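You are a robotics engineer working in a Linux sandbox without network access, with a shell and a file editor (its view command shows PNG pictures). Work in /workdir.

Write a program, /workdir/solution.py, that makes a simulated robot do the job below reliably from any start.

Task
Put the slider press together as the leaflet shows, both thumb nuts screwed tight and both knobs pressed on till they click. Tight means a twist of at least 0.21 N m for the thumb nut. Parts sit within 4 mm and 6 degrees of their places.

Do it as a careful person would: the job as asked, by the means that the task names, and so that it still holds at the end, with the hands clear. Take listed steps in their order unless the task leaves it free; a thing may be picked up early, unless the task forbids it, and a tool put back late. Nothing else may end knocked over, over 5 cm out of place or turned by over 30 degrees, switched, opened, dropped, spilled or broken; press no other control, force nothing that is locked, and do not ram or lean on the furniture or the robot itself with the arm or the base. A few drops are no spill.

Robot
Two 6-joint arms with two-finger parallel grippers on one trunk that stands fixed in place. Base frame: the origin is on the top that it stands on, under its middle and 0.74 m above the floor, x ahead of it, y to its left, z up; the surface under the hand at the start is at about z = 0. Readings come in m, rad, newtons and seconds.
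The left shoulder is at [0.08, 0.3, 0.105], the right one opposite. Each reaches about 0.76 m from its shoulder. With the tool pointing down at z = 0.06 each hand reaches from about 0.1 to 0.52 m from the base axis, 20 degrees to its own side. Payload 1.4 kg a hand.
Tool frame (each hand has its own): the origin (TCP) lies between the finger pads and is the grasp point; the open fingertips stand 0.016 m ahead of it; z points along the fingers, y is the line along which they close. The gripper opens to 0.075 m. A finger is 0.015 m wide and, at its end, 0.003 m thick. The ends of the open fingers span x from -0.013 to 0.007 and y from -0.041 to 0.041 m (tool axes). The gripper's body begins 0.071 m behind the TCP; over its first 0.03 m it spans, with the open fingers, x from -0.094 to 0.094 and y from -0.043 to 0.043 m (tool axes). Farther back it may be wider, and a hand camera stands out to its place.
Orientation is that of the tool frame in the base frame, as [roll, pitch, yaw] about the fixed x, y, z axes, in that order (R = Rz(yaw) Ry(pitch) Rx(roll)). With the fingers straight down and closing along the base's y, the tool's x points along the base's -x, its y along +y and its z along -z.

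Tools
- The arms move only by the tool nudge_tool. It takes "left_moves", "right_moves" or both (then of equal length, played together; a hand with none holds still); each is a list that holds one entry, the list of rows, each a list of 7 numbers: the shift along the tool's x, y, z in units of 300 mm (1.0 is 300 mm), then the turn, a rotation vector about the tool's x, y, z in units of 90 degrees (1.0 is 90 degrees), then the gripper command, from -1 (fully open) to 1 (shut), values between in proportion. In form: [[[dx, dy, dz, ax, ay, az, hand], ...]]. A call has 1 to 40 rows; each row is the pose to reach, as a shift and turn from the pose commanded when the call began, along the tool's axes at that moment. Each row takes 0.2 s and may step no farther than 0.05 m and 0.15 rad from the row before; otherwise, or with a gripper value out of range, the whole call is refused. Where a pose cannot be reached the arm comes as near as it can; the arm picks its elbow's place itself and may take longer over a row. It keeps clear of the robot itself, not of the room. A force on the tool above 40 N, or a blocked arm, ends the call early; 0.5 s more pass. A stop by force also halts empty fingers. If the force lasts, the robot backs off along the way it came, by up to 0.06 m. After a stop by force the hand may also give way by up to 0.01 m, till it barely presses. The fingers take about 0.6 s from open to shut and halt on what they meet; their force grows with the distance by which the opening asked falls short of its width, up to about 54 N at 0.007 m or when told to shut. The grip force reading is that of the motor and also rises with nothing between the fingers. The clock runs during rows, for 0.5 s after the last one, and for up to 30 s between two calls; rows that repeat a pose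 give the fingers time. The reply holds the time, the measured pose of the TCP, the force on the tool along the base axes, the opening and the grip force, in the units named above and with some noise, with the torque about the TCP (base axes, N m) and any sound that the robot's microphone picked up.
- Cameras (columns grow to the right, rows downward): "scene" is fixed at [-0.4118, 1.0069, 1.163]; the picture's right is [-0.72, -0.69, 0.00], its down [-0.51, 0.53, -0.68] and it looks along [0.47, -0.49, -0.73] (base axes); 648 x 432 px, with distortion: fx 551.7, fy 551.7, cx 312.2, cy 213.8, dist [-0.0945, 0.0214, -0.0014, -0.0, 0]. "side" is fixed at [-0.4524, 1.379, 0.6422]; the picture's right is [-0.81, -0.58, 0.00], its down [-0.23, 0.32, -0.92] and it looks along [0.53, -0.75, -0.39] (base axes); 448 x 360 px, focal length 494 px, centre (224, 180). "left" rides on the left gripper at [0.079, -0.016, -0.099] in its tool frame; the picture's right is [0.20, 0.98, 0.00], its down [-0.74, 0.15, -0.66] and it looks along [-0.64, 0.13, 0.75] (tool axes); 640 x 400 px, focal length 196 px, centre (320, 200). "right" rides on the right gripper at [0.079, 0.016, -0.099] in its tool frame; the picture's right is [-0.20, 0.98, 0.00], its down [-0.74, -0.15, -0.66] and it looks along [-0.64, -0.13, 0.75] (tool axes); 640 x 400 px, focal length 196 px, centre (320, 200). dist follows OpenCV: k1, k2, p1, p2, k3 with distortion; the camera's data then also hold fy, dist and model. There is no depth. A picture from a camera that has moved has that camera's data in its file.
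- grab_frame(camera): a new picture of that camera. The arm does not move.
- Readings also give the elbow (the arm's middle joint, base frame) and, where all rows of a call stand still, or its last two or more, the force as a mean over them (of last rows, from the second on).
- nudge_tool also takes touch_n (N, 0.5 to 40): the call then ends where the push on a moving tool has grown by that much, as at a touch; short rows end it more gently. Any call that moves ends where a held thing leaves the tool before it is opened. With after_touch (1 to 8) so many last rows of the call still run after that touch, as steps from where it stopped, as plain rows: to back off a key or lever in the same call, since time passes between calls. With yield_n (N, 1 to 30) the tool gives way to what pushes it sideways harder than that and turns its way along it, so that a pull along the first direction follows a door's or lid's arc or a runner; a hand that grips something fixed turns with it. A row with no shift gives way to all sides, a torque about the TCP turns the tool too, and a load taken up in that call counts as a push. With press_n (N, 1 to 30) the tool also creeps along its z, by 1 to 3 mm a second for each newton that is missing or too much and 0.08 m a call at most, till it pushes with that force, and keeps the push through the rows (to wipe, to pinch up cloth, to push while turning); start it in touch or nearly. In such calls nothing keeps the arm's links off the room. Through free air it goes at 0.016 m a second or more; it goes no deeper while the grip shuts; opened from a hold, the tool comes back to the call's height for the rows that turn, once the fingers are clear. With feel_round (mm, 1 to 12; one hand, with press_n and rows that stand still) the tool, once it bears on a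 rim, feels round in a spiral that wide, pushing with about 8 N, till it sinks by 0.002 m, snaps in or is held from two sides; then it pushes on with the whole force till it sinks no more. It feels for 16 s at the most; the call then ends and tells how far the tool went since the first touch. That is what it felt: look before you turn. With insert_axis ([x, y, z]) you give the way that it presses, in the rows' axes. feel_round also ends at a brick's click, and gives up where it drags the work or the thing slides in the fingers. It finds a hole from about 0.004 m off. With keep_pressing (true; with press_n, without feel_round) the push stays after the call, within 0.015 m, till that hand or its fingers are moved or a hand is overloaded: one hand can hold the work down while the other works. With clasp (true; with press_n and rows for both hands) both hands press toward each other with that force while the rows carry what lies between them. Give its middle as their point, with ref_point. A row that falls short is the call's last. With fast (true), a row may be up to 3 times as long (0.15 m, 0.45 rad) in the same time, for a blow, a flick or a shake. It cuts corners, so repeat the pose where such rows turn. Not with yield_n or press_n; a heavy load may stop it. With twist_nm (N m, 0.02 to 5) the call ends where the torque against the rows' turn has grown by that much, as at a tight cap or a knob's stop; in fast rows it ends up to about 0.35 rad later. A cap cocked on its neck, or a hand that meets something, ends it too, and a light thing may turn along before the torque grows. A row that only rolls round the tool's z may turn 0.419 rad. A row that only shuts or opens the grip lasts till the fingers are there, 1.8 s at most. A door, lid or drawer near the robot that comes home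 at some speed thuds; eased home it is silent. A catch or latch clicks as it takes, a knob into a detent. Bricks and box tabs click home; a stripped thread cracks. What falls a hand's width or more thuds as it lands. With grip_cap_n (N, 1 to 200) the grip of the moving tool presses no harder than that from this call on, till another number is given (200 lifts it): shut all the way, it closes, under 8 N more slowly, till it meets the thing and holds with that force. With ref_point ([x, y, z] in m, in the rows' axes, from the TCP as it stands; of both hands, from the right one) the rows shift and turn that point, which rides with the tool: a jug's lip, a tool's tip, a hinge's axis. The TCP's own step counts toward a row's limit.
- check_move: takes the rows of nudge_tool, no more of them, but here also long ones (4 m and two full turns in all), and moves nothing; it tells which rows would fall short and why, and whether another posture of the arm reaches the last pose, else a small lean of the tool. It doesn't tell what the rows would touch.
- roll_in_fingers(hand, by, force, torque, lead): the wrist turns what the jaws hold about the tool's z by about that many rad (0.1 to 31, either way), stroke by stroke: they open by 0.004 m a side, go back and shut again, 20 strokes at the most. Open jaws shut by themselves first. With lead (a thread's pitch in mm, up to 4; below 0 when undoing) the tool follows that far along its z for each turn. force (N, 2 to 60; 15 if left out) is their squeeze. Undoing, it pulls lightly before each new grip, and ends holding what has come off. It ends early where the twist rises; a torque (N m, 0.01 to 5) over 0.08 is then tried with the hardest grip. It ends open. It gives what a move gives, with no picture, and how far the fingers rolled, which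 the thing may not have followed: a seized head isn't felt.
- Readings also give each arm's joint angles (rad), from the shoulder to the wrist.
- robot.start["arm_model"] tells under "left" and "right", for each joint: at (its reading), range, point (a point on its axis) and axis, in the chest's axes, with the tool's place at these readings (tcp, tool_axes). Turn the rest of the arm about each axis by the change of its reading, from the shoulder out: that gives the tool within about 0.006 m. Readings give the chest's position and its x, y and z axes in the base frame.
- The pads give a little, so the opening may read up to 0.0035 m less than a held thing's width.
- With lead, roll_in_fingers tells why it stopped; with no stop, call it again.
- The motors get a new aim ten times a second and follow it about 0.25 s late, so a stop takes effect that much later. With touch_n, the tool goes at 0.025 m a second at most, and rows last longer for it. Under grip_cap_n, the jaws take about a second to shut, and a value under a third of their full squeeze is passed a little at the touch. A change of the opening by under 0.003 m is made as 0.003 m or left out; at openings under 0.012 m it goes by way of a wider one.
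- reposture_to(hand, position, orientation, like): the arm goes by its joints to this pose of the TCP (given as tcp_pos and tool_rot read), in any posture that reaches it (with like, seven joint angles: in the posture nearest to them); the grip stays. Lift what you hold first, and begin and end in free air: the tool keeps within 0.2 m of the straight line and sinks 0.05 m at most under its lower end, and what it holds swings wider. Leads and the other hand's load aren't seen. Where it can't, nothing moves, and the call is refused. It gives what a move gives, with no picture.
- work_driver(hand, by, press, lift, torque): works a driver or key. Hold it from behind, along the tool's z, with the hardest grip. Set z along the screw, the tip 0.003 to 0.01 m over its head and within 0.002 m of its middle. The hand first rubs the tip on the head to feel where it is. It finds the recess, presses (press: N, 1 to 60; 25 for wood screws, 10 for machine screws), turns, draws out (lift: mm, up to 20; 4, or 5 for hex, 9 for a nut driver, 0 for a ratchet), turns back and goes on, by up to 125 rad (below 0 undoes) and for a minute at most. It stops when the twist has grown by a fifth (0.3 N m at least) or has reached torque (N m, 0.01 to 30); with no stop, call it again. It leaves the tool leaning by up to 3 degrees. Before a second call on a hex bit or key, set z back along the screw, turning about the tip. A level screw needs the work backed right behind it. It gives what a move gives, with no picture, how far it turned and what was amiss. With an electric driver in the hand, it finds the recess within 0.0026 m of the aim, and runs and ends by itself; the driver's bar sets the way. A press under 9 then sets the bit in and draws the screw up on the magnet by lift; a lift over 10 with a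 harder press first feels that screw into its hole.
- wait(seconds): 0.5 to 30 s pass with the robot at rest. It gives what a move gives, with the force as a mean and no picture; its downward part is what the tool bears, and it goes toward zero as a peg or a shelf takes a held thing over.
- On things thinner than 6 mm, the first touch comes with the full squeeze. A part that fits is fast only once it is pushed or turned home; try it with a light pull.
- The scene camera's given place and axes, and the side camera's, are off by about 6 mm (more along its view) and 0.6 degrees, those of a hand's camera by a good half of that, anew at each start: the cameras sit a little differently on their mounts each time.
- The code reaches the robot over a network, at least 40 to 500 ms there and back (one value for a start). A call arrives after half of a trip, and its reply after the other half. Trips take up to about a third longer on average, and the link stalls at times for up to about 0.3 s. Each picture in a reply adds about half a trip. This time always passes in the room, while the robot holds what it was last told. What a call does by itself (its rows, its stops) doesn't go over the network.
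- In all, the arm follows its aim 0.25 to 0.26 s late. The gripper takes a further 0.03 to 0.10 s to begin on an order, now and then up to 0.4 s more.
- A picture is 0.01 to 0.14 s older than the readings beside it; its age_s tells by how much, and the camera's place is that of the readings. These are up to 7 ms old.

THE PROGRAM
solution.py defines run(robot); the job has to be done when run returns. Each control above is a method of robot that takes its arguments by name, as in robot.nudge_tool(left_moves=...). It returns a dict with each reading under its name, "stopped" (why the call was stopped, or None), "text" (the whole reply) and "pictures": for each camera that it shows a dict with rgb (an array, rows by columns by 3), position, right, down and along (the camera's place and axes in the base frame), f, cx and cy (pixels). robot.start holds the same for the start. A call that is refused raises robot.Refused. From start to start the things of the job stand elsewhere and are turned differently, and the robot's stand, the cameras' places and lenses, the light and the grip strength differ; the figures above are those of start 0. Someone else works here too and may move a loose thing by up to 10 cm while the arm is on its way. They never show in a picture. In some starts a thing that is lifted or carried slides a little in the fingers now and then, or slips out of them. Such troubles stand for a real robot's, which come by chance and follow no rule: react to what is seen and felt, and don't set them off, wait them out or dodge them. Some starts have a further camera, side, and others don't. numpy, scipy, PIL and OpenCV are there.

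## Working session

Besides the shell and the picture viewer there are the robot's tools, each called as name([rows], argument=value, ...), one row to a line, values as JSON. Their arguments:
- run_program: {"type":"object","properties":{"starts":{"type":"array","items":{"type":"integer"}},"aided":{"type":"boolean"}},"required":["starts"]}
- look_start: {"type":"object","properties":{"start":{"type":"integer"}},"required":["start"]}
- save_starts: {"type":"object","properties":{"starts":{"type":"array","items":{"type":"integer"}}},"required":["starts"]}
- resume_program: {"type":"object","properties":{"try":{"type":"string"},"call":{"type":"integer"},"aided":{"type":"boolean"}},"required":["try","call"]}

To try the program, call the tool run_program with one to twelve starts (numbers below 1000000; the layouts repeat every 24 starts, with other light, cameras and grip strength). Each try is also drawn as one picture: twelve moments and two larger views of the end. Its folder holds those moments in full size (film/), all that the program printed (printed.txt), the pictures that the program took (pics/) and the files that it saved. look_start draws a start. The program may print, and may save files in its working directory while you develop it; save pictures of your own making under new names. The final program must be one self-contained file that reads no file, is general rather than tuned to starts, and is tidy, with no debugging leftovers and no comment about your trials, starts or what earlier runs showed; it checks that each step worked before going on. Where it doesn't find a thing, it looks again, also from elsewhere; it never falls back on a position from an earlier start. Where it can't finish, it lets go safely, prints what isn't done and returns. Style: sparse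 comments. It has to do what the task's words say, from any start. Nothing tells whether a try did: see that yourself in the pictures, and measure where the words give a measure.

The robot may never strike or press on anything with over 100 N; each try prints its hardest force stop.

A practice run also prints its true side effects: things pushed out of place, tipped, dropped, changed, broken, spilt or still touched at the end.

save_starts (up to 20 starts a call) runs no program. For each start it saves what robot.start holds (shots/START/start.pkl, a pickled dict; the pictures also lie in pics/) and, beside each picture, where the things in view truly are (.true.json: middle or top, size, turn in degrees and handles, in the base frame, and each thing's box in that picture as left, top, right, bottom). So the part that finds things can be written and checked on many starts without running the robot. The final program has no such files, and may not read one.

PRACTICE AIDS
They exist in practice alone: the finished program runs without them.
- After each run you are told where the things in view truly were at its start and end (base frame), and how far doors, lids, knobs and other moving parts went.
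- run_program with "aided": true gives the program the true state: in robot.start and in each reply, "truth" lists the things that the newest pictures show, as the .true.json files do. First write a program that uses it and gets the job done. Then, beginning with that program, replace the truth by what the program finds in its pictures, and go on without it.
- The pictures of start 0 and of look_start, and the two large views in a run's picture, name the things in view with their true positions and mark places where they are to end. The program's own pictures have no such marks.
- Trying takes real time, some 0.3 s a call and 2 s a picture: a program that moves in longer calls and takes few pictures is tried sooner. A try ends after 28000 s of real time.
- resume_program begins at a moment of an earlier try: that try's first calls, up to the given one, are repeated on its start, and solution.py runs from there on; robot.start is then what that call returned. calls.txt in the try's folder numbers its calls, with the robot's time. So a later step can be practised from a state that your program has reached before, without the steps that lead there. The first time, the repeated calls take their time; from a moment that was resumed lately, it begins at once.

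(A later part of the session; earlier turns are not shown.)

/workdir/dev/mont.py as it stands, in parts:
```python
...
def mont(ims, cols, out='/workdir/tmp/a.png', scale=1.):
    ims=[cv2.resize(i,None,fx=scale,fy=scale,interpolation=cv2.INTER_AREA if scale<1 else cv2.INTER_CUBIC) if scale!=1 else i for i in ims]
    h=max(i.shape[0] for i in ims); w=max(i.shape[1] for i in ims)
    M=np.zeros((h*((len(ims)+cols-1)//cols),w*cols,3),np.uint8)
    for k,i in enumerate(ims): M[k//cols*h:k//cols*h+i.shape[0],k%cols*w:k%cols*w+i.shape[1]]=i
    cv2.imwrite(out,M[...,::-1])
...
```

```bash
cd /workdir; cat src/c_vision.py src/d_calib.py src/e_parts.py
```

```text
# ---------------------------------------------------------------- pictures

def sample(image, uv):
    uv = uv.astype(np.float32)
    return cv2.remap(image, uv[..., 0], uv[..., 1], cv2.INTER_LINEAR, borderMode=cv2.BORDER_CONSTANT)


def ramp(x, a, b):
    return np.clip((x - a) / (b - a), 0, 1)


def colour_map(rgb, colour):
    r, g, b = np.moveaxis(rgb, -1, 0)
    if colour == 'red':
        return ramp((r - np.maximum(g, b)) / (r + 20), .2, .45)
    if colour == 'blue':
        return ramp((b - r) / (b + 20), .2, .4)
    if colour == 'yellow':
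        return ramp((np.minimum(r, 1.4 * g) - b) / (r + 20), .3, .55) * ramp(g / (r + 1), .4, .55)
    if colour == 'black':
        return ramp(rgb.max(-1), 125, 85) * ramp(rgb.max(-1) - rgb.min(-1), 45, 25)


class View:
    """A picture from a hand camera, with the camera's pose in the base frame."""

    def __init__(self, arm, picture):
        self.arm, self.j, self.swung, self.width = arm, arm.j.copy(), arm.swung, arm.width
        self.raw = np.asarray(picture['rgb'])
        self.f, self.centre = picture['f'], np.array([picture['cx'], picture['cy']]) - .5
        self.rgb = cv2.GaussianBlur(self.raw.astype(np.float32), (0, 0), .7)
        self.free = np.ones(self.raw.shape[:2], np.float32)
        self.maps = {}
        self.deviation = np.zeros(6)
        self.update()

    def update(self):
        C, self.by_error = self.arm.camera_pose(self.j, self.swung)
        self.C = moved(C, self.deviation)
        self.eye = self.C[:3, 3]

    def map(self, colour):
        if colour not in self.maps:
            self.maps[colour] = colour_map(self.rgb, colour).astype(np.float32)
        return self.maps[colour]

    def project(self, X):
        Y = (X - self.eye) @ self.C[:3, :3]
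        return np.where(Y[..., 2:] > .02, self.f * Y[..., :2] / np.maximum(Y[..., 2:], .02) + self.centre, -99)

    def sees(self, X):
        return sample(self.free, self.project(X).reshape(1, -1, 2)).reshape(X.shape[:-1]) > .99

    def rays(self, uv):
        return np.concatenate([(uv - self.centre) / self.f, np.ones(uv.shape[:-1] + (1,))], -1) @ self.C[:3, :3].T

    def find_edges(self, X, outward, reach, colour=None, inside=True):
        """Looks across a predicted outline for its edge; gives offsets, strengths and picture normals."""
        uv, n = self.project(X), unit((outward @ self.C[:3, :3])[:, :2])
        s = np.arange(-reach - 3, reach + 3.01, .5)
        grid = uv[:, None] + n[:, None] * s[:, None]
        rgb, free = sample(self.rgb, grid), sample(self.free, grid)
        slope = norm(rgb[:, 7:-5] - rgb[:, 5:-7], axis=2)
        valid = (free[:, :-12] > .99) & (free[:, 12:] > .99)
        seen = valid[:, valid.shape[1] // 2].copy()
        if colour:
            m = sample(self.map(colour), grid)
            m = m if inside else 1 - m
            valid &= np.minimum(m[:, :-12], m[:, 2:-10]) - np.maximum(m[:, 12:], m[:, 10:-2]) > .4
        valid[:, 1:-1] &= (slope[:, 1:-1] >= slope[:, :-2]) & (slope[:, 1:-1] >= slope[:, 2:])
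        valid[:, [0, -1]] = False
        s = s[6:-6]
        best = np.argmax(valid * slope * np.exp(-.5 * (s / reach) ** 2), 1)
        i, k = np.arange(len(X)), np.clip(best, 1, len(s) - 2)
        a, b, c = slope[i, k - 1], slope[i, k], slope[i, k + 1]
        offset = s[k] + .25 * np.clip((a - c) / np.minimum(a - 2 * b + c, -1e-6), -1, 1)
        return uv + n * offset[:, None], n, b * valid[i, best], seen

    def misfit(self, X, uv, n):
        """Distances of projected points from their edges, and the derivative by each point."""
        Y = (X - self.eye) @ self.C[:3, :3]
        z = np.maximum(Y[:, 2:], .02)
        r = np.sum((self.f * Y[:, :2] / z + self.centre - uv) * n, 1)
        return r, self.f / z * np.c_[n, -np.sum(n * Y[:, :2] / z, 1)] @ self.C[:3, :3].T


def by_motion(gradient, X, origin):
    return np.c_[gradient, np.cross(X - origin, gradient)]


# ---------------------------------------------------------------- outlines
# An outline is a set of points on a thing's visible edges, with the direction across each edge.

def across(X, tangent, outward, eye):
    m = unit(np.cross(X - eye, tangent))
    return m * np.sign(np.sum(m * outward, -1, keepdims=True))


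def slab_outline(half, z0, z1, rounding, eye, step):
    corners = np.array([[1, -1], [1, 1], [-1, 1], [-1, -1]]) * (np.array(half) - rounding)
    points, normals = [], []
    for a, b in zip(corners, np.roll(corners, -1, 0)):
        t = np.r_[unit(b - a), 0]
        out = np.cross(t, UP)
        facing = (eye[:2] - a) @ out[:2] > 0
        s = np.linspace(.04, .96, max(2, round(norm(b - a) / step)))[:, None]
        X = np.c_[a + (b - a) * s, np.full(len(s), z0 + rounding if facing else z1 - rounding)]
        m = across(X, t, out + (-UP if facing else UP), eye)
        points.append(X + rounding * m)
        normals.append(m)
    return np.vstack(points), np.vstack(normals)


def circle_outline(centre, radius, eye, n=24):
    a = (np.arange(n) + .5) * 2 * np.pi / n
    out = np.c_[np.cos(a), np.sin(a), 0 * a]
    X = centre + radius * out
    return X, across(X, np.cross(UP, out), out, eye)


# ---------------------------------------------------------------- calibration

BASE_HALF, BASE_BOTTOM, BASE_TOP, ROUNDING = (.0645, .1294), .003, .0182, .0026
PAD_Y, PAD_RADIUS, PAD_TOP = .042, .026, .024
BOARD_HALF, BOARD_TOP = .1375, .008
PICTURE_SPREAD = np.r_[[.0005] * 3, [.002] * 3]


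class Landmark:
    """The press base or a board: x, y, yaw and how far it is from being square."""

    def __init__(self, colour, x, y, yaw):
        self.colour, self.state = colour, np.array([x, y, yaw, 0.])

    @property
    def T(self):
        return pose(about(2, self.state[2]), [*self.state[:2], 0])

    @property
    def half(self):
        return np.array(BASE_HALF) if self.colour == 'red' else BOARD_HALF + self.state[3] * np.array([1, -1])

    def outlines(self, eye):
        if self.colour == 'blue':
            return [(*slab_outline(self.half, 0, BOARD_TOP, ROUNDING, eye, .015), True)]
        pads = [(*circle_outline([0, y, PAD_TOP], PAD_RADIUS, eye), False) for y in (-PAD_Y, PAD_Y)]
        return [(*slab_outline(BASE_HALF, BASE_BOTTOM, BASE_TOP, ROUNDING, eye, .008), True)] + pads

    def match(self, view, reach):
        T, found = self.T, []
        for X, m, inside in self.outlines(apply(inv(T), view.eye)):
            uv, n, strength, _ = view.find_edges(apply(T, X), m @ T[:3, :3].T, reach, self.colour, inside)
            good = (strength > 8) & (norm(apply(T, X) - view.eye, axis=1) < .7)
            found.append((X[good], uv[good], n[good]))
        return [np.vstack(part) for part in zip(*found)]

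    def misfit(self, view, X, uv, n):
        """Edge distances with their derivatives by the camera's pose and by the own state."""
        T = self.T
        W = apply(T, X)
        r, g = view.misfit(W, uv, n)
        own = by_motion(g, W, T[:3, 3])[:, [0, 1, 5]]
        stretch = np.sum(g @ T[:3, :3] * X * [1, -1, 0], 1) / BOARD_HALF * (self.colour == 'blue')
        return r, -by_motion(g, W, view.eye), np.c_[own, stretch]


class TableGrid:
    def __init__(self, step):
        self.step = step
        self.xy = np.stack(np.meshgrid(np.arange(-.1, .8, step), np.arange(-.9, 1., step), indexing='ij'), -1)

    def at(self, z):
        return np.concatenate([self.xy, np.full(self.xy.shape[:2] + (1,), z)], -1)

    def vote(self, views, image_of, z):
        """The mean of a picture quantity over the views that see each point at height z."""
        X, total, weight = self.at(z), 0, 0
        for view in views:
            uv = view.project(X)
            w = sample(view.free, uv) * ramp(norm(X - view.eye, axis=-1), .65, .3)
            total, weight = total + w * sample(image_of(view), uv), weight + w
        return (total / np.maximum(weight, .3)).astype(np.float32), weight


def find_landmarks(views):
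    grid, marks = TableGrid(.008), []
    k = np.arange(-28, 29) * grid.step
    offsets = np.stack(np.meshgrid(k, k, indexing='ij'), -1)
    for colour, half, z, count in (('red', BASE_HALF, BASE_TOP, 1), ('blue', [BOARD_HALF] * 2, BOARD_TOP, 2)):
        votes = grid.vote(views, lambda v: v.map(colour), z)[0]
        yaws, scores = deg(np.arange(-90, 90, 4)), []
        for yaw in yaws:
            beyond = (np.abs(offsets @ about(2, yaw)[:2, :2]) - half).max(-1)
            inner, band = beyond < 0, (beyond > 0) & (beyond < .03)
            scores.append(cv2.filter2D(votes, -1, (inner / inner.sum() - .7 * band / band.sum()).astype(np.float32),
                                       borderType=cv2.BORDER_CONSTANT))
        scores = np.array(scores)
        for _ in range(count):
            a, i, j = np.unravel_index(scores.argmax(), scores.shape)
            if scores[a, i, j] > .25:
                marks.append(Landmark(colour, *grid.xy[i, j], yaws[a]))
            scores[:, norm(grid.xy - grid.xy[i, j], axis=-1) < .25] = 0
    return marks


def calibrate(arms, marks, views, reaches):
    """Fits both arms' errors and the landmarks' places to the edges in all views."""
    n = len(SPREAD)
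    size = 2 * n + 4 * len(marks)
    for reach in reaches:
        matches = [[mark.match(view, reach) for mark in marks] for view in views]
        noise = max(.4, reach / 5)
        for _ in range(3):
            H = np.diag(np.r_[SPREAD, SPREAD, [.05, .05, .2, .003] * len(marks)] ** -2.)
            b = -H @ np.r_[arms[0].error, arms[1].error, np.zeros(size - 2 * n)]
            own = []
            for view, found in zip(views, matches):
                rows, first = [], n * arms.index(view.arm)
                for k, (mark, edges) in enumerate(zip(marks, found)):
                    r, by_camera, by_mark = mark.misfit(view, *edges)
                    J = np.zeros((len(r), size + 7))
                    J[:, first:first + n] = by_camera @ view.by_error
                    J[:, 2 * n + 4 * k:2 * n + 4 * k + 4] = by_mark
                    J[:, size:] = np.c_[by_camera, -r]
                    rows.append(J / (2 * np.hypot(noise, r))[:, None])
                J = np.vstack(rows)
                M = J.T @ J
                M[size:-1, size:-1] += np.diag(PICTURE_SPREAD ** -2.)
                M[size:-1, -1] -= view.deviation / PICTURE_SPREAD ** 2
                S = np.linalg.solve(M[size:-1, size:-1], M[size:-1])
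                M = M[:size] - M[:size, size:-1] @ S
                H, b = H + M[:, :size], b + M[:, -1]
                own.append(S)
            x = np.linalg.solve(H, b)
            for k, arm in enumerate(arms):
                arm.error += x[k * n:(k + 1) * n]
            for k, mark in enumerate(marks):
                step = x[2 * n + 4 * k:2 * n + 4 * k + 4]
                mark.state += step
                for found in matches:
                    found[k][0] *= 1 + step[3] * np.array([1, -1, 0]) / BOARD_HALF
            for view, S in zip(views, own):
                view.deviation += S[:, -1] - S[:, :size] @ x
                view.update()
    return matches


# ---------------------------------------------------------------- parts
# A part's origin is the middle of its underside when it stands as the leaflet shows it.

class Round:
    """A turned part: a stack of (bore radius, radius, bottom, top)."""

    def __init__(self, name, colour, stack):
        self.name, self.colour, self.stack = name, colour, np.array(stack)
        self.radius, self.height = self.stack[:, 1].max(), self.stack[:, 3].max()
        a = np.arange(16) * np.pi / 8
        self.hull = np.vstack([np.c_[r * np.cos(a), r * np.sin(a), z + 0 * a]
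                               for _, r, z0, z1 in self.stack for z in np.linspace(z0, z1, 2 + int((z1 - z0) / .02))])

    def distance(self, X):
        r, z = np.hypot(X[..., 0], X[..., 1]), X[..., 2]
        return np.min([corner_distance(r - b, np.abs(z - (z0 + z1) / 2) - (z1 - z0) / 2)
                       for _, b, z0, z1 in self.stack], 0)

    def hides(self, X, eye):
        d = eye - X
        X = X + .0006 * unit(d)
        dz = np.where(np.abs(d[:, 2]) < 1e-9, 1e-9, d[:, 2])
        a, b, c = np.sum(d[:, :2] ** 2, 1) + 1e-12, np.sum(X[:, :2] * d[:, :2], 1), np.sum(X[:, :2] ** 2, 1)
        bore, radius, z0, z1 = self.stack.T[..., None]
        ends = (np.stack([z0 + 1e-4, z1 - 1e-4]) - X[:, 2]) / dz
        t0, t1 = np.clip(ends.min(0), 0, 1), np.clip(ends.max(0), 0, 1)
        t = np.stack([np.clip(-b / a, t0, t1), t0, t1])
        r = np.sqrt(np.maximum(a * t * t + 2 * b * t + c, 0))
        return np.any((t1 > t0) & (r[0] < radius - 2e-4) & (r.max(0) > bore + 2e-4), 0)

    def outline(self, eye, step=.003):
        pieces = []
        for k, (bore, radius, z0, z1) in enumerate(self.stack):
            for z, beside in ((z0, k - 1), (z1, k + 1)):
                other = self.stack[beside] if 0 <= beside < len(self.stack) else (-1, -1)
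                for r, same, sign in ((radius, other[1], 1), (bore, other[0], -1)):
                    if r > 0 and r != same:
                        X, m = circle_outline([0, 0, z], r, eye, int(np.clip(6.3 * r / step, 8, 40)))
                        pieces.append((X, sign * m))
            away = np.hypot(*eye[:2])
            if away > 1.2 * radius:
                z = np.linspace(z0, z1, 2 + int((z1 - z0) / step / 1.5) + 1)[1:-1, None]
                for a in np.arctan2(eye[1], eye[0]) + np.arccos(radius / away) * np.array([-1, 1]):
                    out = np.array([np.cos(a), np.sin(a), 0])
                    pieces.append((radius * out + z * UP, out + 0 * z))
        X, m = (np.vstack(p) for p in zip(*pieces))
        seen = ~self.hides(X, eye)
        return X[seen], m[seen]


class Block:
    def __init__(self, name, half, height, colour=None, holes=()):
        self.name, self.half, self.height, self.colour, self.holes = name, np.array(half), height, colour, holes
        self.radius = norm(half)
        steps = [np.linspace(-h, h, 2 + int(h / .008)) for h in half]
        self.hull = np.stack(np.meshgrid(*steps, [0, height]), -1).reshape(-1, 3)

    def distance(self, X):
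        flat = corner_distance(np.abs(X[..., 0]) - self.half[0], np.abs(X[..., 1]) - self.half[1])
        return corner_distance(flat, np.abs(X[..., 2] - self.height / 2) - self.height / 2)

    def hides(self, X, eye):
        d = eye - X
        X = X + .001 * unit(d)
        ends = (np.array([[*-self.half, 0], [*self.half, self.height]])[:, None] - X) / np.where(d == 0, 1e-9, d)
        return np.maximum(ends.min(0).max(1), 0) < np.minimum(ends.max(0).min(1), 1)

    def outline(self, eye, step=.003):
        if eye[2] < self.height / 2:
            X, m = self.outline(eye * [1, 1, -1] + self.height * UP, step)
            return X * [1, 1, -1] + self.height * UP, m * [1, 1, -1]
        pieces = [slab_outline(self.half, 0, self.height, .001, eye, 1.5 * step)]
        for y, r in self.holes:
            X, m = circle_outline([0, y, self.height], r, eye, int(np.clip(6.3 * r / step, 10, 24)))
            pieces.append((X, -m))
        return tuple(np.vstack(p) for p in zip(*pieces))


def corner_distance(a, b):
    return np.hypot(np.maximum(a, 0), np.maximum(b, 0)) + np.minimum(np.maximum(a, b), 0)


POST_Y, POST_SHOULDER, POST_TOP = .106, .104, .129
DISC = Round('disc', 'white', [(0, .0255, 0, .012)])
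RING = Round('ring', None, [(.027, .03, 0, .042)])
PLUNGER = Round('plunger', 'white', [(0, .0255, 0, .012), (0, .006, .012, .106)])
NUT = Round('thumb nut', None, [(.004, .0145, 0, .015)])
BUSH = Round('bush', 'yellow', [(.0066, .0105, 0, .016), (.0066, .014, .016, .022)])
KNOB = Round('knob', 'black', [(.0062, .012, 0, .016), (0, .017, .016, .033)])
BRIDGE = Block('bridge', (.018, .124), .012, 'red', [(-POST_Y, .0047), (-PAD_Y, .011), (PAD_Y, .011), (POST_Y, .0047)])
POST = Round('post', None, [(0, .008, BASE_TOP, POST_SHOULDER), (0, .004, POST_SHOULDER, POST_TOP)])
PAD = Round('pad', None, [(0, PAD_RADIUS, BASE_TOP, PAD_TOP), (0, .003, PAD_TOP, .03)])


class Thing:
    def __init__(self, shape, T):
        self.shape, self.T = shape, T
        self.fitted = False

    @property
    def axis(self):
        return self.T[:3, 2]

    @property
    def middle(self):
        return apply(self.T, [0, 0, self.shape.height / 2])

    def distance(self, X):
        return self.shape.distance(apply(inv(self.T), X))

    def hides(self, X, eye):
        back = inv(self.T)
        return self.shape.hides(apply(back, X), apply(back, eye))
```

```bash
cd /workdir; cat dev/lib.py dev/core0.py dev/e3.py dev/mont.py dev/t_cal.py dev/t_dims.py; python3 tmp/tab.py | head -80
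```

```text
import glob,pickle,sys,time,types
import numpy as np
np.set_printoptions(precision=2,suppress=True,linewidth=220)
src=''.join(open(f).read() for f in sorted(glob.glob('/workdir/src/[a-y]_*.py')))
open('/workdir/tmp/all.py','w').write(src)
sys.path.insert(0,'/workdir/tmp')
import all as S
from all import *
from mont import mont
def gripmask(ims):
    m=np.percentile(np.array([i.max(2) for i in ims]),80,axis=0)<105
    m=cv2.morphologyEx(m.astype(np.uint8),cv2.MORPH_CLOSE,np.ones((5,5)))
    free=1-cv2.dilate(m,np.ones((5,5))); free[:2]=free[-2:]=0; free[:,:2]=free[:,-2:]=0
    return free.astype(np.float32)
def load_old(run):
    D=pickle.load(open(f'/workdir/runs/{run}/log.pkl','rb'))
    arms=[Kinematics(D['start'],h) for h in('left','right')]; views=[]
    for l in D['log']:
        a=arms[l['hand']=='right']; a.read(l['r']); views.append(View(a,l['pic']))
    for a in arms:
        m=gripmask([v.raw for v in views if v.arm is a])
        for v in views:
            if v.arm is a: v.free=m
    return D,arms,views
import numpy as np, cv2, time, pickle
from scipy.spatial.transform import Rotation as Rot

def rv(v): return Rot.from_rotvec(v).as_matrix()
def rvec(R): return Rot.from_matrix(R).as_rotvec()
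def pose(R, p):
    T = np.eye(4); T[:3, :3] = R; T[:3, 3] = p; return T
def inv(T): return pose(T[:3, :3].T, -T[:3, :3].T @ T[:3, 3])
def tool(yaw=0., pitch=0., roll=0.):
    return rv([0, 0, yaw]) @ rv([0, -pitch, 0]) @ np.diag([-1., 1, -1]) @ rv([0, 0, roll])
J = [0, 1, 3, 4, 5, 6]
class Arm:
    def __init__(s, robot, hand, start=None):
        start = start or robot.start
        s.robot, s.hand = robot, hand
        m = start['arm_model'][hand]
        c = np.array([0, 0, .105])
        s.at = np.array(m['at'])[J]; s.lim = np.array(m['range'])[J]
        s.pt = np.array(m['point'])[J] + c
        s.ax = np.array(m['axis'])[J]; s.ax /= np.linalg.norm(s.ax, axis=1)[:, None]
        U, _, V = np.linalg.svd(np.array(m['tool_axes']).T)
        s.T0 = pose(U @ V, np.array(m['tcp']) + c)
        s.read(start); s.g = -1.
    def read(s, r):
        h = s.hand; s.r = r
        s.T = pose(Rot.from_euler('xyz', r[h + '_tool_rot']).as_matrix(), r[h + '_tcp_pos'])
        s.q = np.array(r[h + '_joint angles'])[J]
    def fk(s, q, jac=False):
        T = np.eye(4); A = []; P = []
        for i in range(6):
            A.append(T[:3, :3] @ s.ax[i]); P.append(T[:3, :3] @ s.pt[i] + T[:3, 3])
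            R = cv2.Rodrigues(s.ax[i] * (q[i] - s.at[i]))[0]
            T = T @ pose(R, s.pt[i] - R @ s.pt[i])
        T = T @ s.T0
        if not jac: return T
        A = np.array(A); P = np.array(P)
        return T, np.vstack([np.cross(A, T[:3, 3] - P).T, A.T])
    def ik(s, T, q=None):
        q = (s.q if q is None else q).copy()
        for _ in range(60):
            F, Jm = s.fk(q, True)
            e = np.r_[T[:3, 3] - F[:3, 3], .2 * rvec(T[:3, :3] @ F[:3, :3].T)]
            if np.linalg.norm(e) < 1e-5: break
            Jm[3:] *= .2
            d = np.linalg.solve(Jm.T @ Jm + 1e-5 * np.eye(6), Jm.T @ e)
            q = np.clip(q + d * min(1, .4 / np.abs(d).max()), s.lim[:, 0], s.lim[:, 1])
        return q, np.linalg.norm(e)
    def rows(s, Ts, g=None, **kw):
        if g is not None: s.g = g
        I = inv(s.T); out = []
        for T in Ts:
            D = I @ T
            out.append([*(D[:3, 3] / .3), *(rvec(D[:3, :3]) / (np.pi / 2)), s.g])
        r = s.robot.nudge_tool(**{s.hand + '_moves': [[[float(x) for x in o] for o in out]]}, **kw)
        s.read(r); return r
    def line(s, T, step=.04, g=None, hold=0, **kw):
        A = s.T; w = rvec(T[:3, :3] @ A[:3, :3].T); d = T[:3, 3] - A[:3, 3]
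        n = int(max(1, np.ceil(np.linalg.norm(d) / step), np.ceil(np.linalg.norm(w) / .14)))
        return s.rows([pose(rv(w * k / n) @ A[:3, :3], A[:3, 3] + d * k / n) for k in range(1, n + 1)] + [T] * hold, g, **kw)
    def joint(s, T, g=None):
        q, e = s.ik(T)
        if e > 1e-3: print('unreach', s.hand, T[:3, 3], e)
        q0 = s.q; n = 1
        off = inv(s.fk(q0)) @ s.T
        while True:
            Ts = [s.fk(q0 + (q - q0) * k / n) @ off for k in range(n + 1)]
            if all(np.linalg.norm(a[:3, 3] - b[:3, 3]) < .045 and np.linalg.norm(rvec(a[:3, :3].T @ b[:3, :3])) < .14 for a, b in zip(Ts, Ts[1:])): break
            n += 1
        return s.rows(Ts[1:], g)
    def err(s, T):
        return np.round(1e3 * (s.T[:3, 3] - T[:3, 3]), 1), np.round(np.degrees(rvec(s.T[:3, :3] @ T[:3, :3].T)), 2)
def run(robot):
    L = Arm(robot, 'left'); R = Arm(robot, 'right')
    log = []; extra = []
    def grab(A, to, **kw):
        p = robot.grab_frame(camera=A.hand)
        r = A.r
        to.append(dict(hand=A.hand, T=A.T, q=A.q, pic=p['pictures'][A.hand], truth=p.get('truth'), r={k: v for k, v in r.items() if k not in ('pictures', 'truth')}, **kw))
    def go(A, T, g=None):
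        r = A.joint(T, g)
        if r['stopped']: print(r['stopped'])
        for k in r:
            if 'reach' in k: print(k, r[k])
    def polar(sy, az, r, z, pitch, roll):
        az = np.radians(az) * sy
        return pose(tool(az, pitch, np.radians(roll) * sy), [.06 + r * np.cos(az), sy * .3 + r * np.sin(az), z])
    for A, sy in ((L, 1), (R, -1)):
        A.line(pose(tool(0, 0.), A.T[:3, 3] + [0, 0, .05]))
    L.joint(polar(1, 60, .28, .24, .5, 0)); R.joint(polar(-1, 60, .28, .24, .5, 0))
    for A, sy in ((L, 1), (R, -1)):
        for az in (95, 60, 25, -10, -45):
            go(A, polar(sy, az, .31, .185, .15, 85)); grab(A, log)
        for az in (-55, -15, 25):
            go(A, polar(sy, az, .38, .21, .3, 0)); grab(A, log)
        for az in (-55, -20, 15, 50):
            go(A, polar(sy, az, .31, .185, .15, -85)); grab(A, log)
        go(A, polar(sy, 60, .38, .21, .3, 0)); grab(A, log)
        go(A, polar(sy, 60, .28, .24, .5, 0))
        for g in (1, .7, .3, -.3, -1):
            A.rows([A.T] * 5, g); grab(A, extra, kind='own')
    # right camera looks at the left gripper
    go(R, polar(-1, -10, .3, .24, .5, 0))
    go(R, pose(tool(np.radians(25), .75, 0), [.34, -.13, .31])); print(R.q)
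    for g in (-1, 1):
      for pitch, yaw, roll in [(.55, -30, -110), (.55, -30, -60), (.55, -30, 0), (.55, -30, 60), (.55, -30, 110), (1.3, -60, 90), (1.3, -60, 45), (1.3, -60, 0), (1.3, -60, -45), (1.3, -60, -90), (1.3, -10, -90), (1.3, -10, 0), (1.3, -10, 90), (.4, -50, 0), (.4, -50, -90)][::-g]:
        Rm = tool(np.radians(yaw), pitch, np.radians(roll))
        go(L, pose(Rm, np.array([.35, .04, .27]) - Rm @ [-.03, 0, -.05]), g); R.read(L.r)
        grab(R, extra, kind='other', TL=L.T, qL=L.q)
    pickle.dump(dict(start=robot.start, log=log, extra=extra), open('log.pkl', 'wb'))
import sys, cv2, numpy as np
def mont(ims, cols, out='/workdir/tmp/a.png', scale=1.):
    ims=[cv2.resize(i,None,fx=scale,fy=scale,interpolation=cv2.INTER_AREA if scale<1 else cv2.INTER_CUBIC) if scale!=1 else i for i in ims]
    h=max(i.shape[0] for i in ims); w=max(i.shape[1] for i in ims)
    M=np.zeros((h*((len(ims)+cols-1)//cols),w*cols,3),np.uint8)
    for k,i in enumerate(ims): M[k//cols*h:k//cols*h+i.shape[0],k%cols*w:k%cols*w+i.shape[1]]=i
    cv2.imwrite(out,M[...,::-1])
if __name__=='__main__':
    ims=[]
    for f in sys.argv[3:]:
        i=np.ascontiguousarray(cv2.imread(f)[...,::-1]); cv2.putText(i,f.split('/')[-1][:-4],(4,16),0,.55,(255,0,255),2); ims.append(i)
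    mont(ims,int(sys.argv[1]),scale=float(sys.argv[2]))
from lib import *
from scipy.optimize import minimize
sets=[]
for run in('005_start12','005_start17','007_start20'):
    D,arms,views=load_old(run); t=time.time()
    marks=find_landmarks(views); print([(m.colour,m.state) for m in marks],time.time()-t)
    mt=calibrate(arms,marks,views,(30,20,12,6,3,3)); print(time.time()-t)
    print([(m.colour,np.round(m.state*[1e3,1e3,57.3,1e3],1)) for m in marks])
    for a in arms:
        e=a.error; print(' foot',e[:3]*1e3,np.degrees(e[3:6]),'zero',np.degrees(e[ZERO]),'sag',np.degrees(e[SAG]),'play',np.degrees(e[PLAY]),'seat',e[19:22]*1e3,np.degrees(e[22:]))
    d=np.array([v.deviation for v in views]); print(' dev',d[:,:3].std(0)*1e3,np.degrees(d[:,3:].std(0)))
    sets.append((arms,marks,views))
def cost(show=False):
    tot=0;rs=[]
    for arms,marks,views in sets:
        mt=calibrate(arms,marks,views,(3,))
        for v,f in zip(views,mt):
            for m,e in zip(marks,f):
                r,_,_=m.misfit(v,*e); X=e[0]
                W=apply(m.T,X); near=np.abs(X[:,2])<.005
                kind=np.where(near,0,1)+(0 if m.colour=='red' else 3)+(X[:,2]>.0225)
                _,g=v.misfit(W,*e[1:])
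                rs.append(np.c_[r,kind,g@m.T[:3,:3],X])
    return np.vstack(rs)
for it in range(6):
    R=cost(); r=R[:,0];k=R[:,1];g=R[:,2:5];X=R[:,5:]; w=1/np.hypot(.3,r)
    rad=unit(np.c_[X[:,0],X[:,1]-np.sign(X[:,1])*S.PAD_Y,0*r])
    out=norm(g,axis=1)
    J=np.c_[(k==1)*g[:,2],(k<2)*(out-np.abs(g).sum(1)),(k==2)*g[:,1]*np.sign(X[:,1]),(k==2)*np.sum(g*rad,1),(k==2)*g[:,2],(k>2)*(out-np.abs(g).sum(1)),k<2,k==2,k>2]
    x=np.linalg.lstsq(J[:,:6]*w[:,None],-r*w,rcond=None)[0]*1.5
    S.BASE_TOP+=x[0];S.BASE_ROUNDING+=x[1];S.PAD_Y+=x[2];S.PAD_RADIUS+=x[3];S.PAD_TOP+=x[4];S.BOARD_ROUNDING+=x[5]
    print(np.median(abs(r)).round(3),1e3*np.array([S.BASE_TOP,S.BASE_ROUNDING,S.PAD_Y,S.PAD_RADIUS,S.PAD_TOP,S.BOARD_ROUNDING]),'bias by kind',np.array([np.median(r[k==i]) for i in range(5)]))
for arms,marks,views in sets:
    print([(m.colour,np.round(m.state*[1e3,1e3,57.3,1e3],1)) for m in marks])
    for a in arms:
        e=a.error; print(' foot',e[:3]*1e3,np.degrees(e[3:6]),'zero',np.degrees(e[ZERO]),'sag',np.degrees(e[SAG]),'play',np.degrees(e[PLAY]),'seat',e[19:22]*1e3,np.degrees(e[22:]))
    d=np.array([v.deviation for v in views]); print(' dev',d[:,:3].std(0)*1e3,np.degrees(d[:,3:].std(0)))
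from lib import *
from scipy.optimize import least_squares
NAMES={'forming disc':DISC,'forming ring':RING,'plunger':PLUNGER,'thumb nut':NUT,'guide bush':BUSH,'press knob':KNOB,'press bridge':BRIDGE}
ims={}
for run in('005_start12','005_start17','007_start20'):
    D,arms,views=load_old(run); marks=find_landmarks(views); calibrate(arms,marks,views,(30,20,12,6,3,3))
    tr={tuple(t['centre']):t for l in D['log'] for t in l['truth']}.values()
    B=[t for t in tr if t['name']=='press base'][0]; G=marks[0].T@inv(pose(p=[*B['centre'][:2],0]))
    th=[Thing(NAMES[t['name']],G@pose(about(2,deg(t['yaw']+90)),np.array(t['centre'])-[0,0,NAMES[t['name']].height/2])) for t in tr if t['name'] in NAMES and t['tilt']==0]
    th+=[Thing(POST,marks[0].T@pose(p=[0,y,0])) for y in(-POST_Y,POST_Y)]+[Thing(PAD,marks[0].T@pose(p=[0,y,0])) for y in(-PAD_Y,PAD_Y)]
    for t in th:
        for v in views:
            c=t.middle if t.shape is not POST else apply(t.T,[0,0,.112]); c=apply(t.T,[0,0,.024]) if t.shape is PAD else c
            h=.024 if t.shape is POST else 1.15*max(t.shape.radius,t.shape.height/2)
            if not v.sees(c+h*.8*np.array([[1,0,0],[-1,0,0],[0,1,0],[0,-1,0],[0,0,1],[0,0,-1]])).all(): continue
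            d=norm(c-v.eye); z=(c-v.eye)/d; x=unit(np.cross(z,UP)); y=np.cross(z,x); s=np.linspace(-h,h,310)
            im=cv2.remap(v.raw,*v.project(c+s[None,:,None]*x+s[:,None,None]*y).astype(np.float32).transpose(2,0,1),cv2.INTER_CUBIC)
            X,m=t.shape.outline(apply(inv(t.T),v.eye),.002); W=apply(t.T,X)-v.eye; W=W/(W@z)[:,None]*d
            for a,b in np.c_[W@x,W@y]/h*154.5+154.5: cv2.circle(im,(int(a),int(b)),1,(0,255,0),-1)
            ims.setdefault(t.shape.name,[]).append((d*(z@v.C[:3,2])*(1.6+z[2]),im))
mont([i for n in ims for _,i in sorted(ims[n],key=lambda a:a[0])[:(4 if n=='post' else 2)]],5)
-- 0
   blue board [0.27, 0.28, 0.008] [0.313, -0.108, 0.004] y-86 t0
   forming disc [0.051, 0.051, 0.012] [0.241, 0.324, 0.006] y-114 t0 | [0.216, 0.155, 0.006] y-54 t0
   forming ring [0.06, 0.06, 0.042] [0.384, 0.46, 0.029] y-108 t0 | [0.285, 0.783, 0.021] y-30 t0
   guide bush [0.028, 0.028, 0.022] [0.142, 0.517, 0.011] y95 t0 | [0.289, 0.446, 0.019] y27 t0
   leaflet [0.42, 0.193, 0.265] [0.658, 0.232, 0.133] y-86 t0
   plunger [0.051, 0.051, 0.106] [0.178, 0.038, 0.058] y89 t16 | [0.321, 0.01, 0.061] y113 t0
   press base [0.26, 0.13, 0.129] [0.358, 0.25, 0.065] y-90 t0
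   press bridge [0.248, 0.036, 0.012] [0.512, 0.677, 0.014] y73 t0
   press knob [0.034, 0.034, 0.034] [0.472, 0.321, 0.017] y44 t0 | [0.122, -0.2, 0.017] y108 t180
   thumb nut [0.03, 0.03, 0.015] [0.286, -0.232, 0.016] y91 t0 | [0.413, -0.235, 0.016] y124 t0
-- 1
   blue board [0.27, 0.28, 0.008] [0.351, -0.207, 0.004] y-91 t0 | [0.291, 0.404, 0.004] y-88 t0
   forming disc [0.051, 0.051, 0.012] [0.452, 0.172, 0.006] y-125 t0 | [0.161, 0.413, 0.014] y-78 t0
   forming ring [0.06, 0.06, 0.042] [0.176, 0.289, 0.029] y123 t0 | [0.451, 0.387, 0.026] y12 t10
   guide bush [0.028, 0.028, 0.022] [0.156, 0.485, 0.019] y-61 t0 | [0.342, 0.624, 0.011] y-125 t0
   plunger [0.051, 0.051, 0.106] [0.256, -0.227, 0.061] y-78 t0 | [0.517, -0.185, 0.057] y-42 t11
   press base [0.26, 0.13, 0.129] [0.308, 0.1, 0.065] y-90 t0
   press bridge [0.248, 0.036, 0.012] [0.366, 0.378, 0.014] y-84 t0
   press knob [0.034, 0.034, 0.034] [0.355, -0.098, 0.025] y99 t0 | [0.255, -0.084, 0.025] y-19 t0
   thumb nut [0.03, 0.03, 0.015] [0.049, -0.136, 0.008] y-83 t0 | [0.419, -0.077, 0.016] y116 t0
-- 2
   blue board [0.27, 0.28, 0.008] [0.388, 0.615, 0.004] y-90 t0 | [0.388, -0.015, 0.004] y-90 t0
   forming disc [0.051, 0.051, 0.012] [0.228, 0.226, 0.006] y-65 t0 | [0.22, 0.722, 0.006] y158 t0
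   forming ring [0.06, 0.06, 0.042] [0.174, 0.373, 0.021] y81 t0 | [0.567, 0.619, 0.021] y81 t0
   guide bush [0.028, 0.028, 0.022] [0.368, 0.468, 0.012] y-164 t71 | [0.342, 0.609, 0.019] y39 t0
   plunger [0.051, 0.051, 0.106] [0.474, 0.085, 0.061] y-105 t0 | [0.554, 0.001, 0.057] y70 t11
   press base [0.26, 0.13, 0.129] [0.358, 0.3, 0.065] y-90 t0
   press bridge [0.248, 0.036, 0.012] [0.493, 0.615, 0.014] y-90 t0
   press knob [0.034, 0.034, 0.034] [0.335, -0.084, 0.025] y75 t0 | [0.401, 0.147, 0.02] y-175 t122
   thumb nut [0.03, 0.03, 0.015] [0.099, 0.064, 0.008] y-174 t0 | [0.41, -0.081, 0.016] y-145 t0
-- 3
   blue board [0.27, 0.28, 0.008] [0.388, 0.265, 0.004] y-90 t0 | [0.397, -0.369, 0.004] y-90 t0
   forming disc [0.051, 0.051, 0.012] [0.506, 0.01, 0.006] y50 t0 | [0.63, 0.307, 0.006] y169 t0
   forming ring [0.06, 0.06, 0.042] [0.219, 0.064, 0.021] y-104 t0 | [0.266, 0.259, 0.029] y-68 t0
   guide bush [0.028, 0.028, 0.022] [0.45, 0.206, 0.019] y170 t0 | [0.469, 0.421, 0.012] y-171 t71
   plunger [0.051, 0.051, 0.106] [0.453, -0.355, 0.061] y-4 t0 | [0.595, -0.39, 0.053] y19 t0
   press base [0.26, 0.13, 0.129] [0.358, -0.05, 0.065] y-90 t0
   press bridge [0.248, 0.036, 0.012] [0.328, 0.487, 0.006] y9 t0
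   press knob [0.034, 0.034, 0.034] [0.199, -0.382, 0.017] y162 t180 | [0.106, -0.115, 0.017] y57 t0
   thumb nut [0.03, 0.03, 0.015] [0.182, -0.168, 0.008] y-52 t0 | [0.161, -0.029, 0.008] y-16 t0
-- 4
   blue board [0.27, 0.28, 0.008] [0.388, 0.565, 0.004] y-90 t0 | [0.306, -0.083, 0.004] y-115 t0
   forming disc [0.051, 0.051, 0.012] [0.478, 0.293, 0.006] y122 t0 | [0.146, 0.369, 0.006] y129 t0
   forming ring [0.06, 0.06, 0.042] [0.596, 0.586, 0.021] y-87 t0 | [0.446, 0.547, 0.029] y17 t0
   guide bush [0.028, 0.028, 0.022] [0.48, 0.479, 0.019] y-107 t0 | [0.411, 0.781, 0.011] y-67 t0
   plunger [0.051, 0.051, 0.106] [0.473, 0.191, 0.053] y14 t0 | [0.334, -0.196, 0.061] y-178 t0
   press base [0.26, 0.13, 0.129] [0.358, 0.25, 0.065] y-90 t0
   press bridge [0.248, 0.036, 0.012] [0.223, 0.545, 0.013] y-3 t3
   press knob [0.034, 0.034, 0.034] [0.423, -0.087, 0.025] y-137 t0 | [0.419, 0.067, 0.017] y153 t0
   thumb nut [0.03, 0.03, 0.015] [0.229, -0.168, 0.016] y-137 t0 | [0.606, -0.143, 0.008] y79 t0
-- 5
   blue board [0.27, 0.28, 0.008] [0.312, -0.284, 0.004] y-70 t0 | [0.388, 0.365, 0.004] y-90 t0
   forming disc [0.051, 0.051, 0.012] [0.17, 0.356, 0.006] y-95 t0 | [0.391, 0.472, 0.014] y-3 t0
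   forming ring [0.06, 0.06, 0.042] [0.243, 0.492, 0.026] y-3 t10 | [0.279, 0.298, 0.029] y152 t0
   guide bush [0.028, 0.028, 0.022] [0.353, 0.306, 0.019] y94 t0 | [0.203, 0.136, 0.011] y38 t0
   plunger [0.051, 0.051, 0.106] [0.184, -0.192, 0.061] y57 t0 | [0.366, -0.211, 0.061] y3 t0
   press base [0.26, 0.13, 0.129] [0.358, 0.05, 0.065] y-90 t0
   press bridge [0.248, 0.036, 0.012] [0.572, 0.346, 0.012] y-25 t3
   press knob [0.034, 0.034, 0.034] [0.34, -0.399, 0.025] y-94 t0 | [0.448, -0.366, 0.025] y-56 t0
   thumb nut [0.03, 0.03, 0.015] [0.515, -0.046, 0.008] y105 t0 | [0.224, -0.382, 0.016] y110 t0
-- 6
   blue board [0.27, 0.28, 0.008] [0.255, -0.028, 0.004] y-111 t0
   forming disc [0.051, 0.051, 0.012] [0.163, 0.267, 0.006] y173 t0 | [0.484, 0.234, 0.006] y-26 t0
   forming ring [0.06, 0.06, 0.042] [0.16, 0.382, 0.021] y-104 t0 | [0.27, 0.7, 0.029] y-127 t0
   guide bush [0.028, 0.028, 0.022] [0.158, 0.785, 0.011] y83 t0 | [0.268, 0.617, 0.019] y124 t0
   leaflet [0.42, 0.193, 0.265] [0.659, 0.314, 0.133] y-92 t0
   plunger [0.051, 0.051, 0.106] [0.277, 0.071, 0.061] y-162 t0 | [0.214, -0.112, 0.061] y-109 t0
   press base [0.26, 0.13, 0.129] [0.358, 0.3, 0.065] y-90 t0
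   press bridge [0.248, 0.036, 0.012] [0.5, 0.718, 0.012] y-41 t3
   press knob [0.034, 0.034, 0.034] [0.232, -0.005, 0.025] y169 t0 | [0.509, 0.111, 0.017] y-173 t0
   thumb nut [0.03, 0.03, 0.015] [0.125, -0.025, 0.016] y22 t0 | [0.346, -0.054, 0.016] y-76 t0
-- 7
   blue board [0.27, 0.28, 0.008] [0.401, 0.176, 0.004] y-90 t0 | [0.306, -0.502, 0.004] y-105 t0
   forming disc [0.051, 0.051, 0.012] [0.219, -0.016, 0.006] y105 t0 | [0.1, -0.023, 0.006] y99 t0
   forming ring [0.06, 0.06, 0.042] [0.201, 0.337, 0.021] y36 t0 | [0.147, 0.157, 0.021] y-111 t0
   guide bush [0.028, 0.028, 0.022] [0.478, 0.346, 0.011] y153 t0 | [0.493, -0.05, 0.011] y76 t0
   plunger [0.051, 0.051, 0.106] [0.29, -0.607, 0.061] y-9 t0 | [0.602, -0.487, 0.053] y26 t0
   press base [0.26, 0.13, 0.129] [0.358, -0.15, 0.065] y-90 t0
   press bridge [0.248, 0.036, 0.012] [0.594, 0.184, 0.011] y-39 t3Traceback (most recent call last):
  File "/workdir/tmp/tab.py", line 15, in <module>
    print('  ',n,l[0]['size'],' | '.join(f"{t['centre']} y{t['yaw']:.0f} t{t['tilt']}" for t in l))
    ~~~~~^^^^^^^^^^^^^^^^^^^^^^^^^^^^^^^^^^^^^^^^^^^^^^^^^^^^^^^^^^^^^^^^^^^^^^^^^^^^^^^^^^^^^^^^^^
BrokenPipeError: [Errno 32] Broken pipe
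```

View /workdir/start0/pics/000_scene.png

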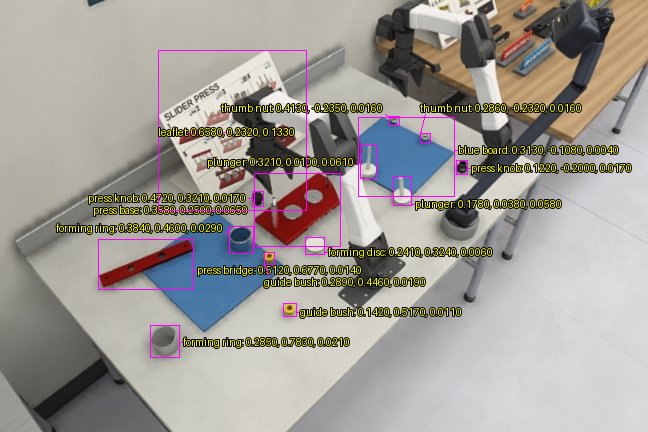

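```bash
cd /workdir; ls runs runs/007_start20 runs/007_start20/pics | head -90; ls tmp; python3 dev/mont.py 2 1 runs/007_start20/pics/*003_left.png runs/007_start20/pics/*007_left.png runs/007_start20/pics/*010_left.png runs/007_start20/pics/*011_left.png; python3 -c "
import pickle
s=pickle.load(open('shots/0/start.pkl','rb'))
print(s.keys()); print(s['arm_model']['left']); print(s['arm_model']['right']['range'])"
```

```text
runs:
003_start2
004_start2
005_start12
005_start17
006_start20
007_start20
008_start12
008_start20
009_start20

runs/007_start20:
ba.pkl
calls.txt
film
film.png
log.pkl
pics
printed.txt
solution.py

runs/007_start20/pics:
000_left.json
000_left.png
000_right.json
000_right.png
000_scene.json
000_scene.png
000_side.json
000_side.png
007_left.json
007_left.png
009_left.json
009_left.png
012_left.json
012_left.png
014_left.json
014_left.png
016_left.json
016_left.png
019_left.json
019_left.png
021_left.json
021_left.png
023_left.json
023_left.png
026_left.json
026_left.png
028_left.json
028_left.png
030_left.json
030_left.png
033_left.json
033_left.png
035_left.json
035_left.png
039_left.json
039_left.png
041_left.json
041_left.png
043_left.json
043_left.png
046_left.json
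046_left.png
048_left.json
048_left.png
050_right.json
050_right.png
053_right.json
053_right.png
055_right.json
055_right.png
058_right.json
058_right.png
060_right.json
060_right.png
062_right.json
062_right.png
065_right.json
065_right.png
067_right.json
067_right.png
070_right.json
070_right.png
072_right.json
072_right.png
074_right.json
074_right.png
077_right.json
077_right.png
a.png
all.py
b.png
m0.png
m12.png
m18.png
m6.png
tab.py
dict_keys(['stopped', 'text', 'time', 'left_tcp_pos', 'left_tool_rot', 'left_ft_force', 'left_torque', 'left_grip_width', 'left_grip_force', 'left_joint angles', 'left_elbow', 'right_tcp_pos', 'right_tool_rot', 'right_ft_force', 'right_torque', 'right_grip_width', 'right_grip_force', 'right_joint angles', 'right_elbow', 'chest position', 'chest axes', 'pictures', 'arm_model'])
{'at': [0.00681, 0.44803, 0.0, 1.31703, 1.39591, 1.56347, 0.0075], 'range': [[-2.58309, 3.01942], [-1.53589, 2.05949], [0.0, 0.0], [0.03491, 3.05433], [-1.53589, 1.53589], [0.03491, 3.10669], [-2.05949, 2.05949]], 'point': [[0.06, 0.3, -0.0409], [0.08, 0.2998, 0.0], [0.08, 0.2998, 0.0], [0.1944, 0.2991, 0.238], [0.4463, 0.2973, 0.2496], [0.4844, 0.2971, 0.1748], [0.4442, 0.2971, 0.1403]], 'axis': [[0.0, 0.0, -1.0], [0.0069, 1.0, 0.0], [0.0, 0.0, 0.0], [0.0069, 1.0, 0.0], [0.0069, 1.0, 0.0], [0.9998, -0.0069, -0.0193], [0.0194, 0.0072, 0.9998]], 'slides': [False, False, False, False, False, False, False], 'tcp': [0.3977, 0.2961, 0.0102], 'tool_axes': [[-0.9998, -0.0007, 0.0194], [-0.0008, 1.0, -0.0072], [-0.0194, -0.0072, -0.9998]]}
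[[-2.58309, 3.01942], [-1.53589, 2.05949], [0.0, 0.0], [0.03491, 3.05433], [-1.53589, 1.53589], [0.03491, 3.10669], [-2.05949, 2.05949]][ WARN:0@0.007] global loadsave.cpp:275 findDecoder imread_('runs/007_start20/pics/*003_left.png'): can't open/read file: check file path/integrity
Traceback (most recent call last):
  File "/workdir/dev/mont.py", line 11, in <module>
    i=np.ascontiguousarray(cv2.imread(f)[...,::-1]); cv2.putText(i,f.split('/')[-1][:-4],(4,16),0,.55,(255,0,255),2); ims.append(i)
                           ~~~~~~~~~~~~~^^^^^^^^^^
TypeError: 'NoneType' object is not subscriptable
```

```bash
cd /workdir; P=runs/007_start20/pics; python3 dev/mont.py 2 1 $P/012_left.png $P/019_left.png $P/028_left.png $P/055_right.png $P/062_right.png $P/072_right.png
```

```text
(no output)
```

View /workdir/tmp/a.png

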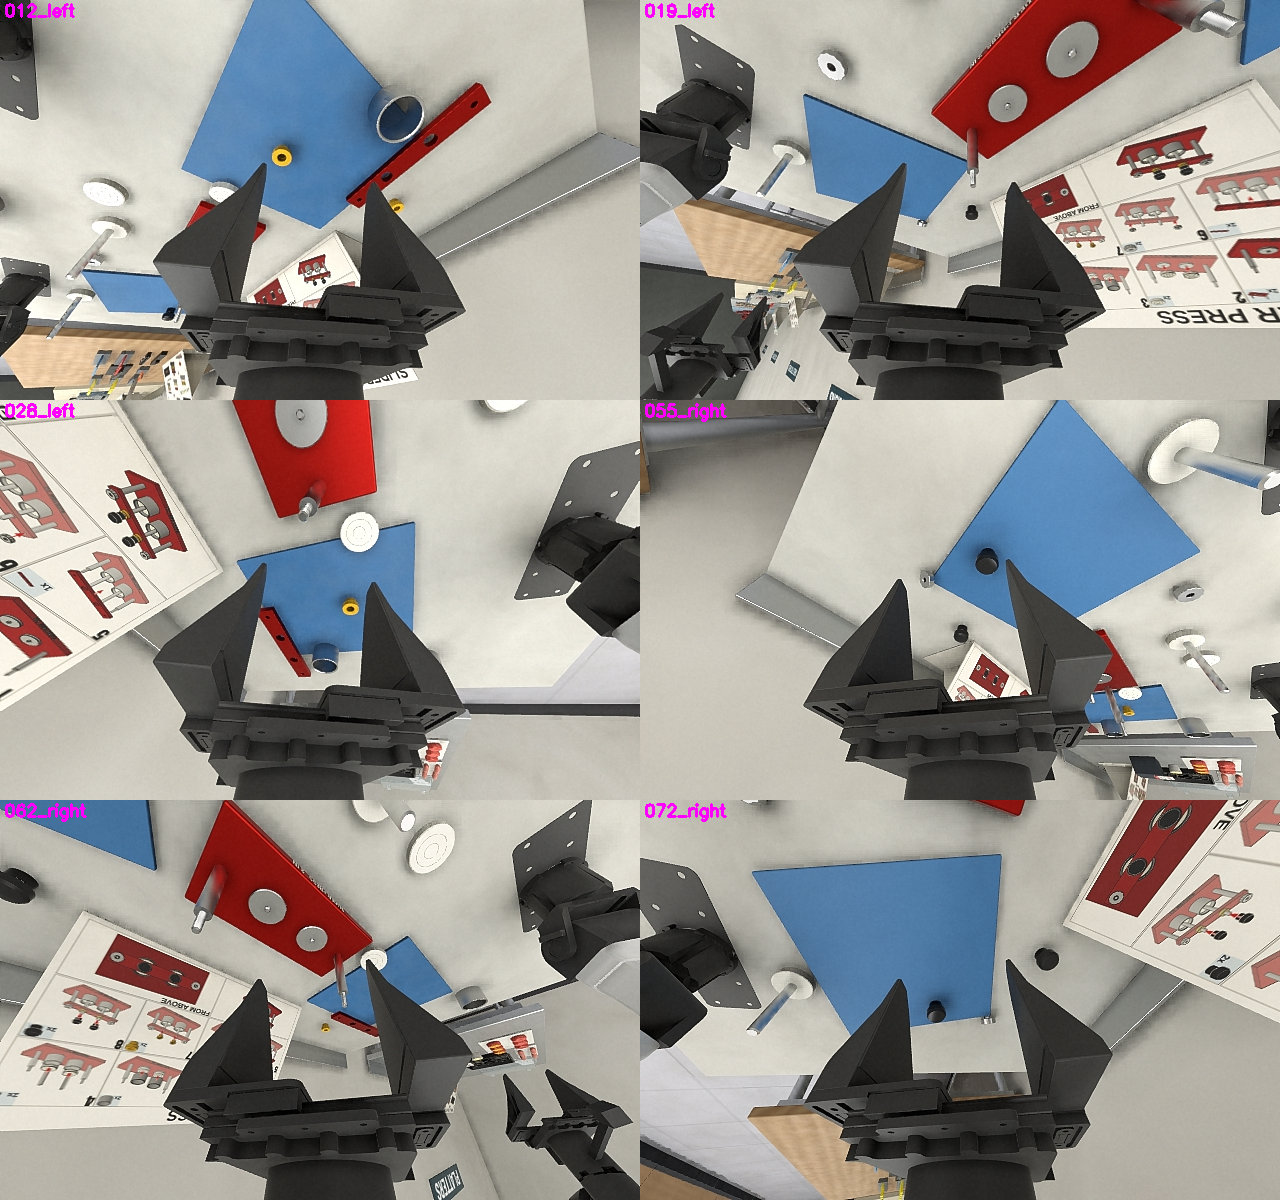

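```bash
cd /workdir/dev; cat > t_f0.py <<'E'
from lib import *
D=pickle.load(open('/workdir/runs/007_start20/log.pkl','rb'))
ims=[]
for l in D['extra']:
    if l['kind']=='own' and l['hand']=='left':
        print(l['r']['left_grip_width'])
        im=l['pic']['rgb'][140:340,140:480].astype(float)
        ims.append((255*(im/255)**.5).astype(np.uint8))
mont([ims[0],ims[2],ims[3],ims[4]],2,scale=2.2)
E
python3 t_f0.py
```

```text
0.0
0.011
0.0259
0.049
0.0751
```

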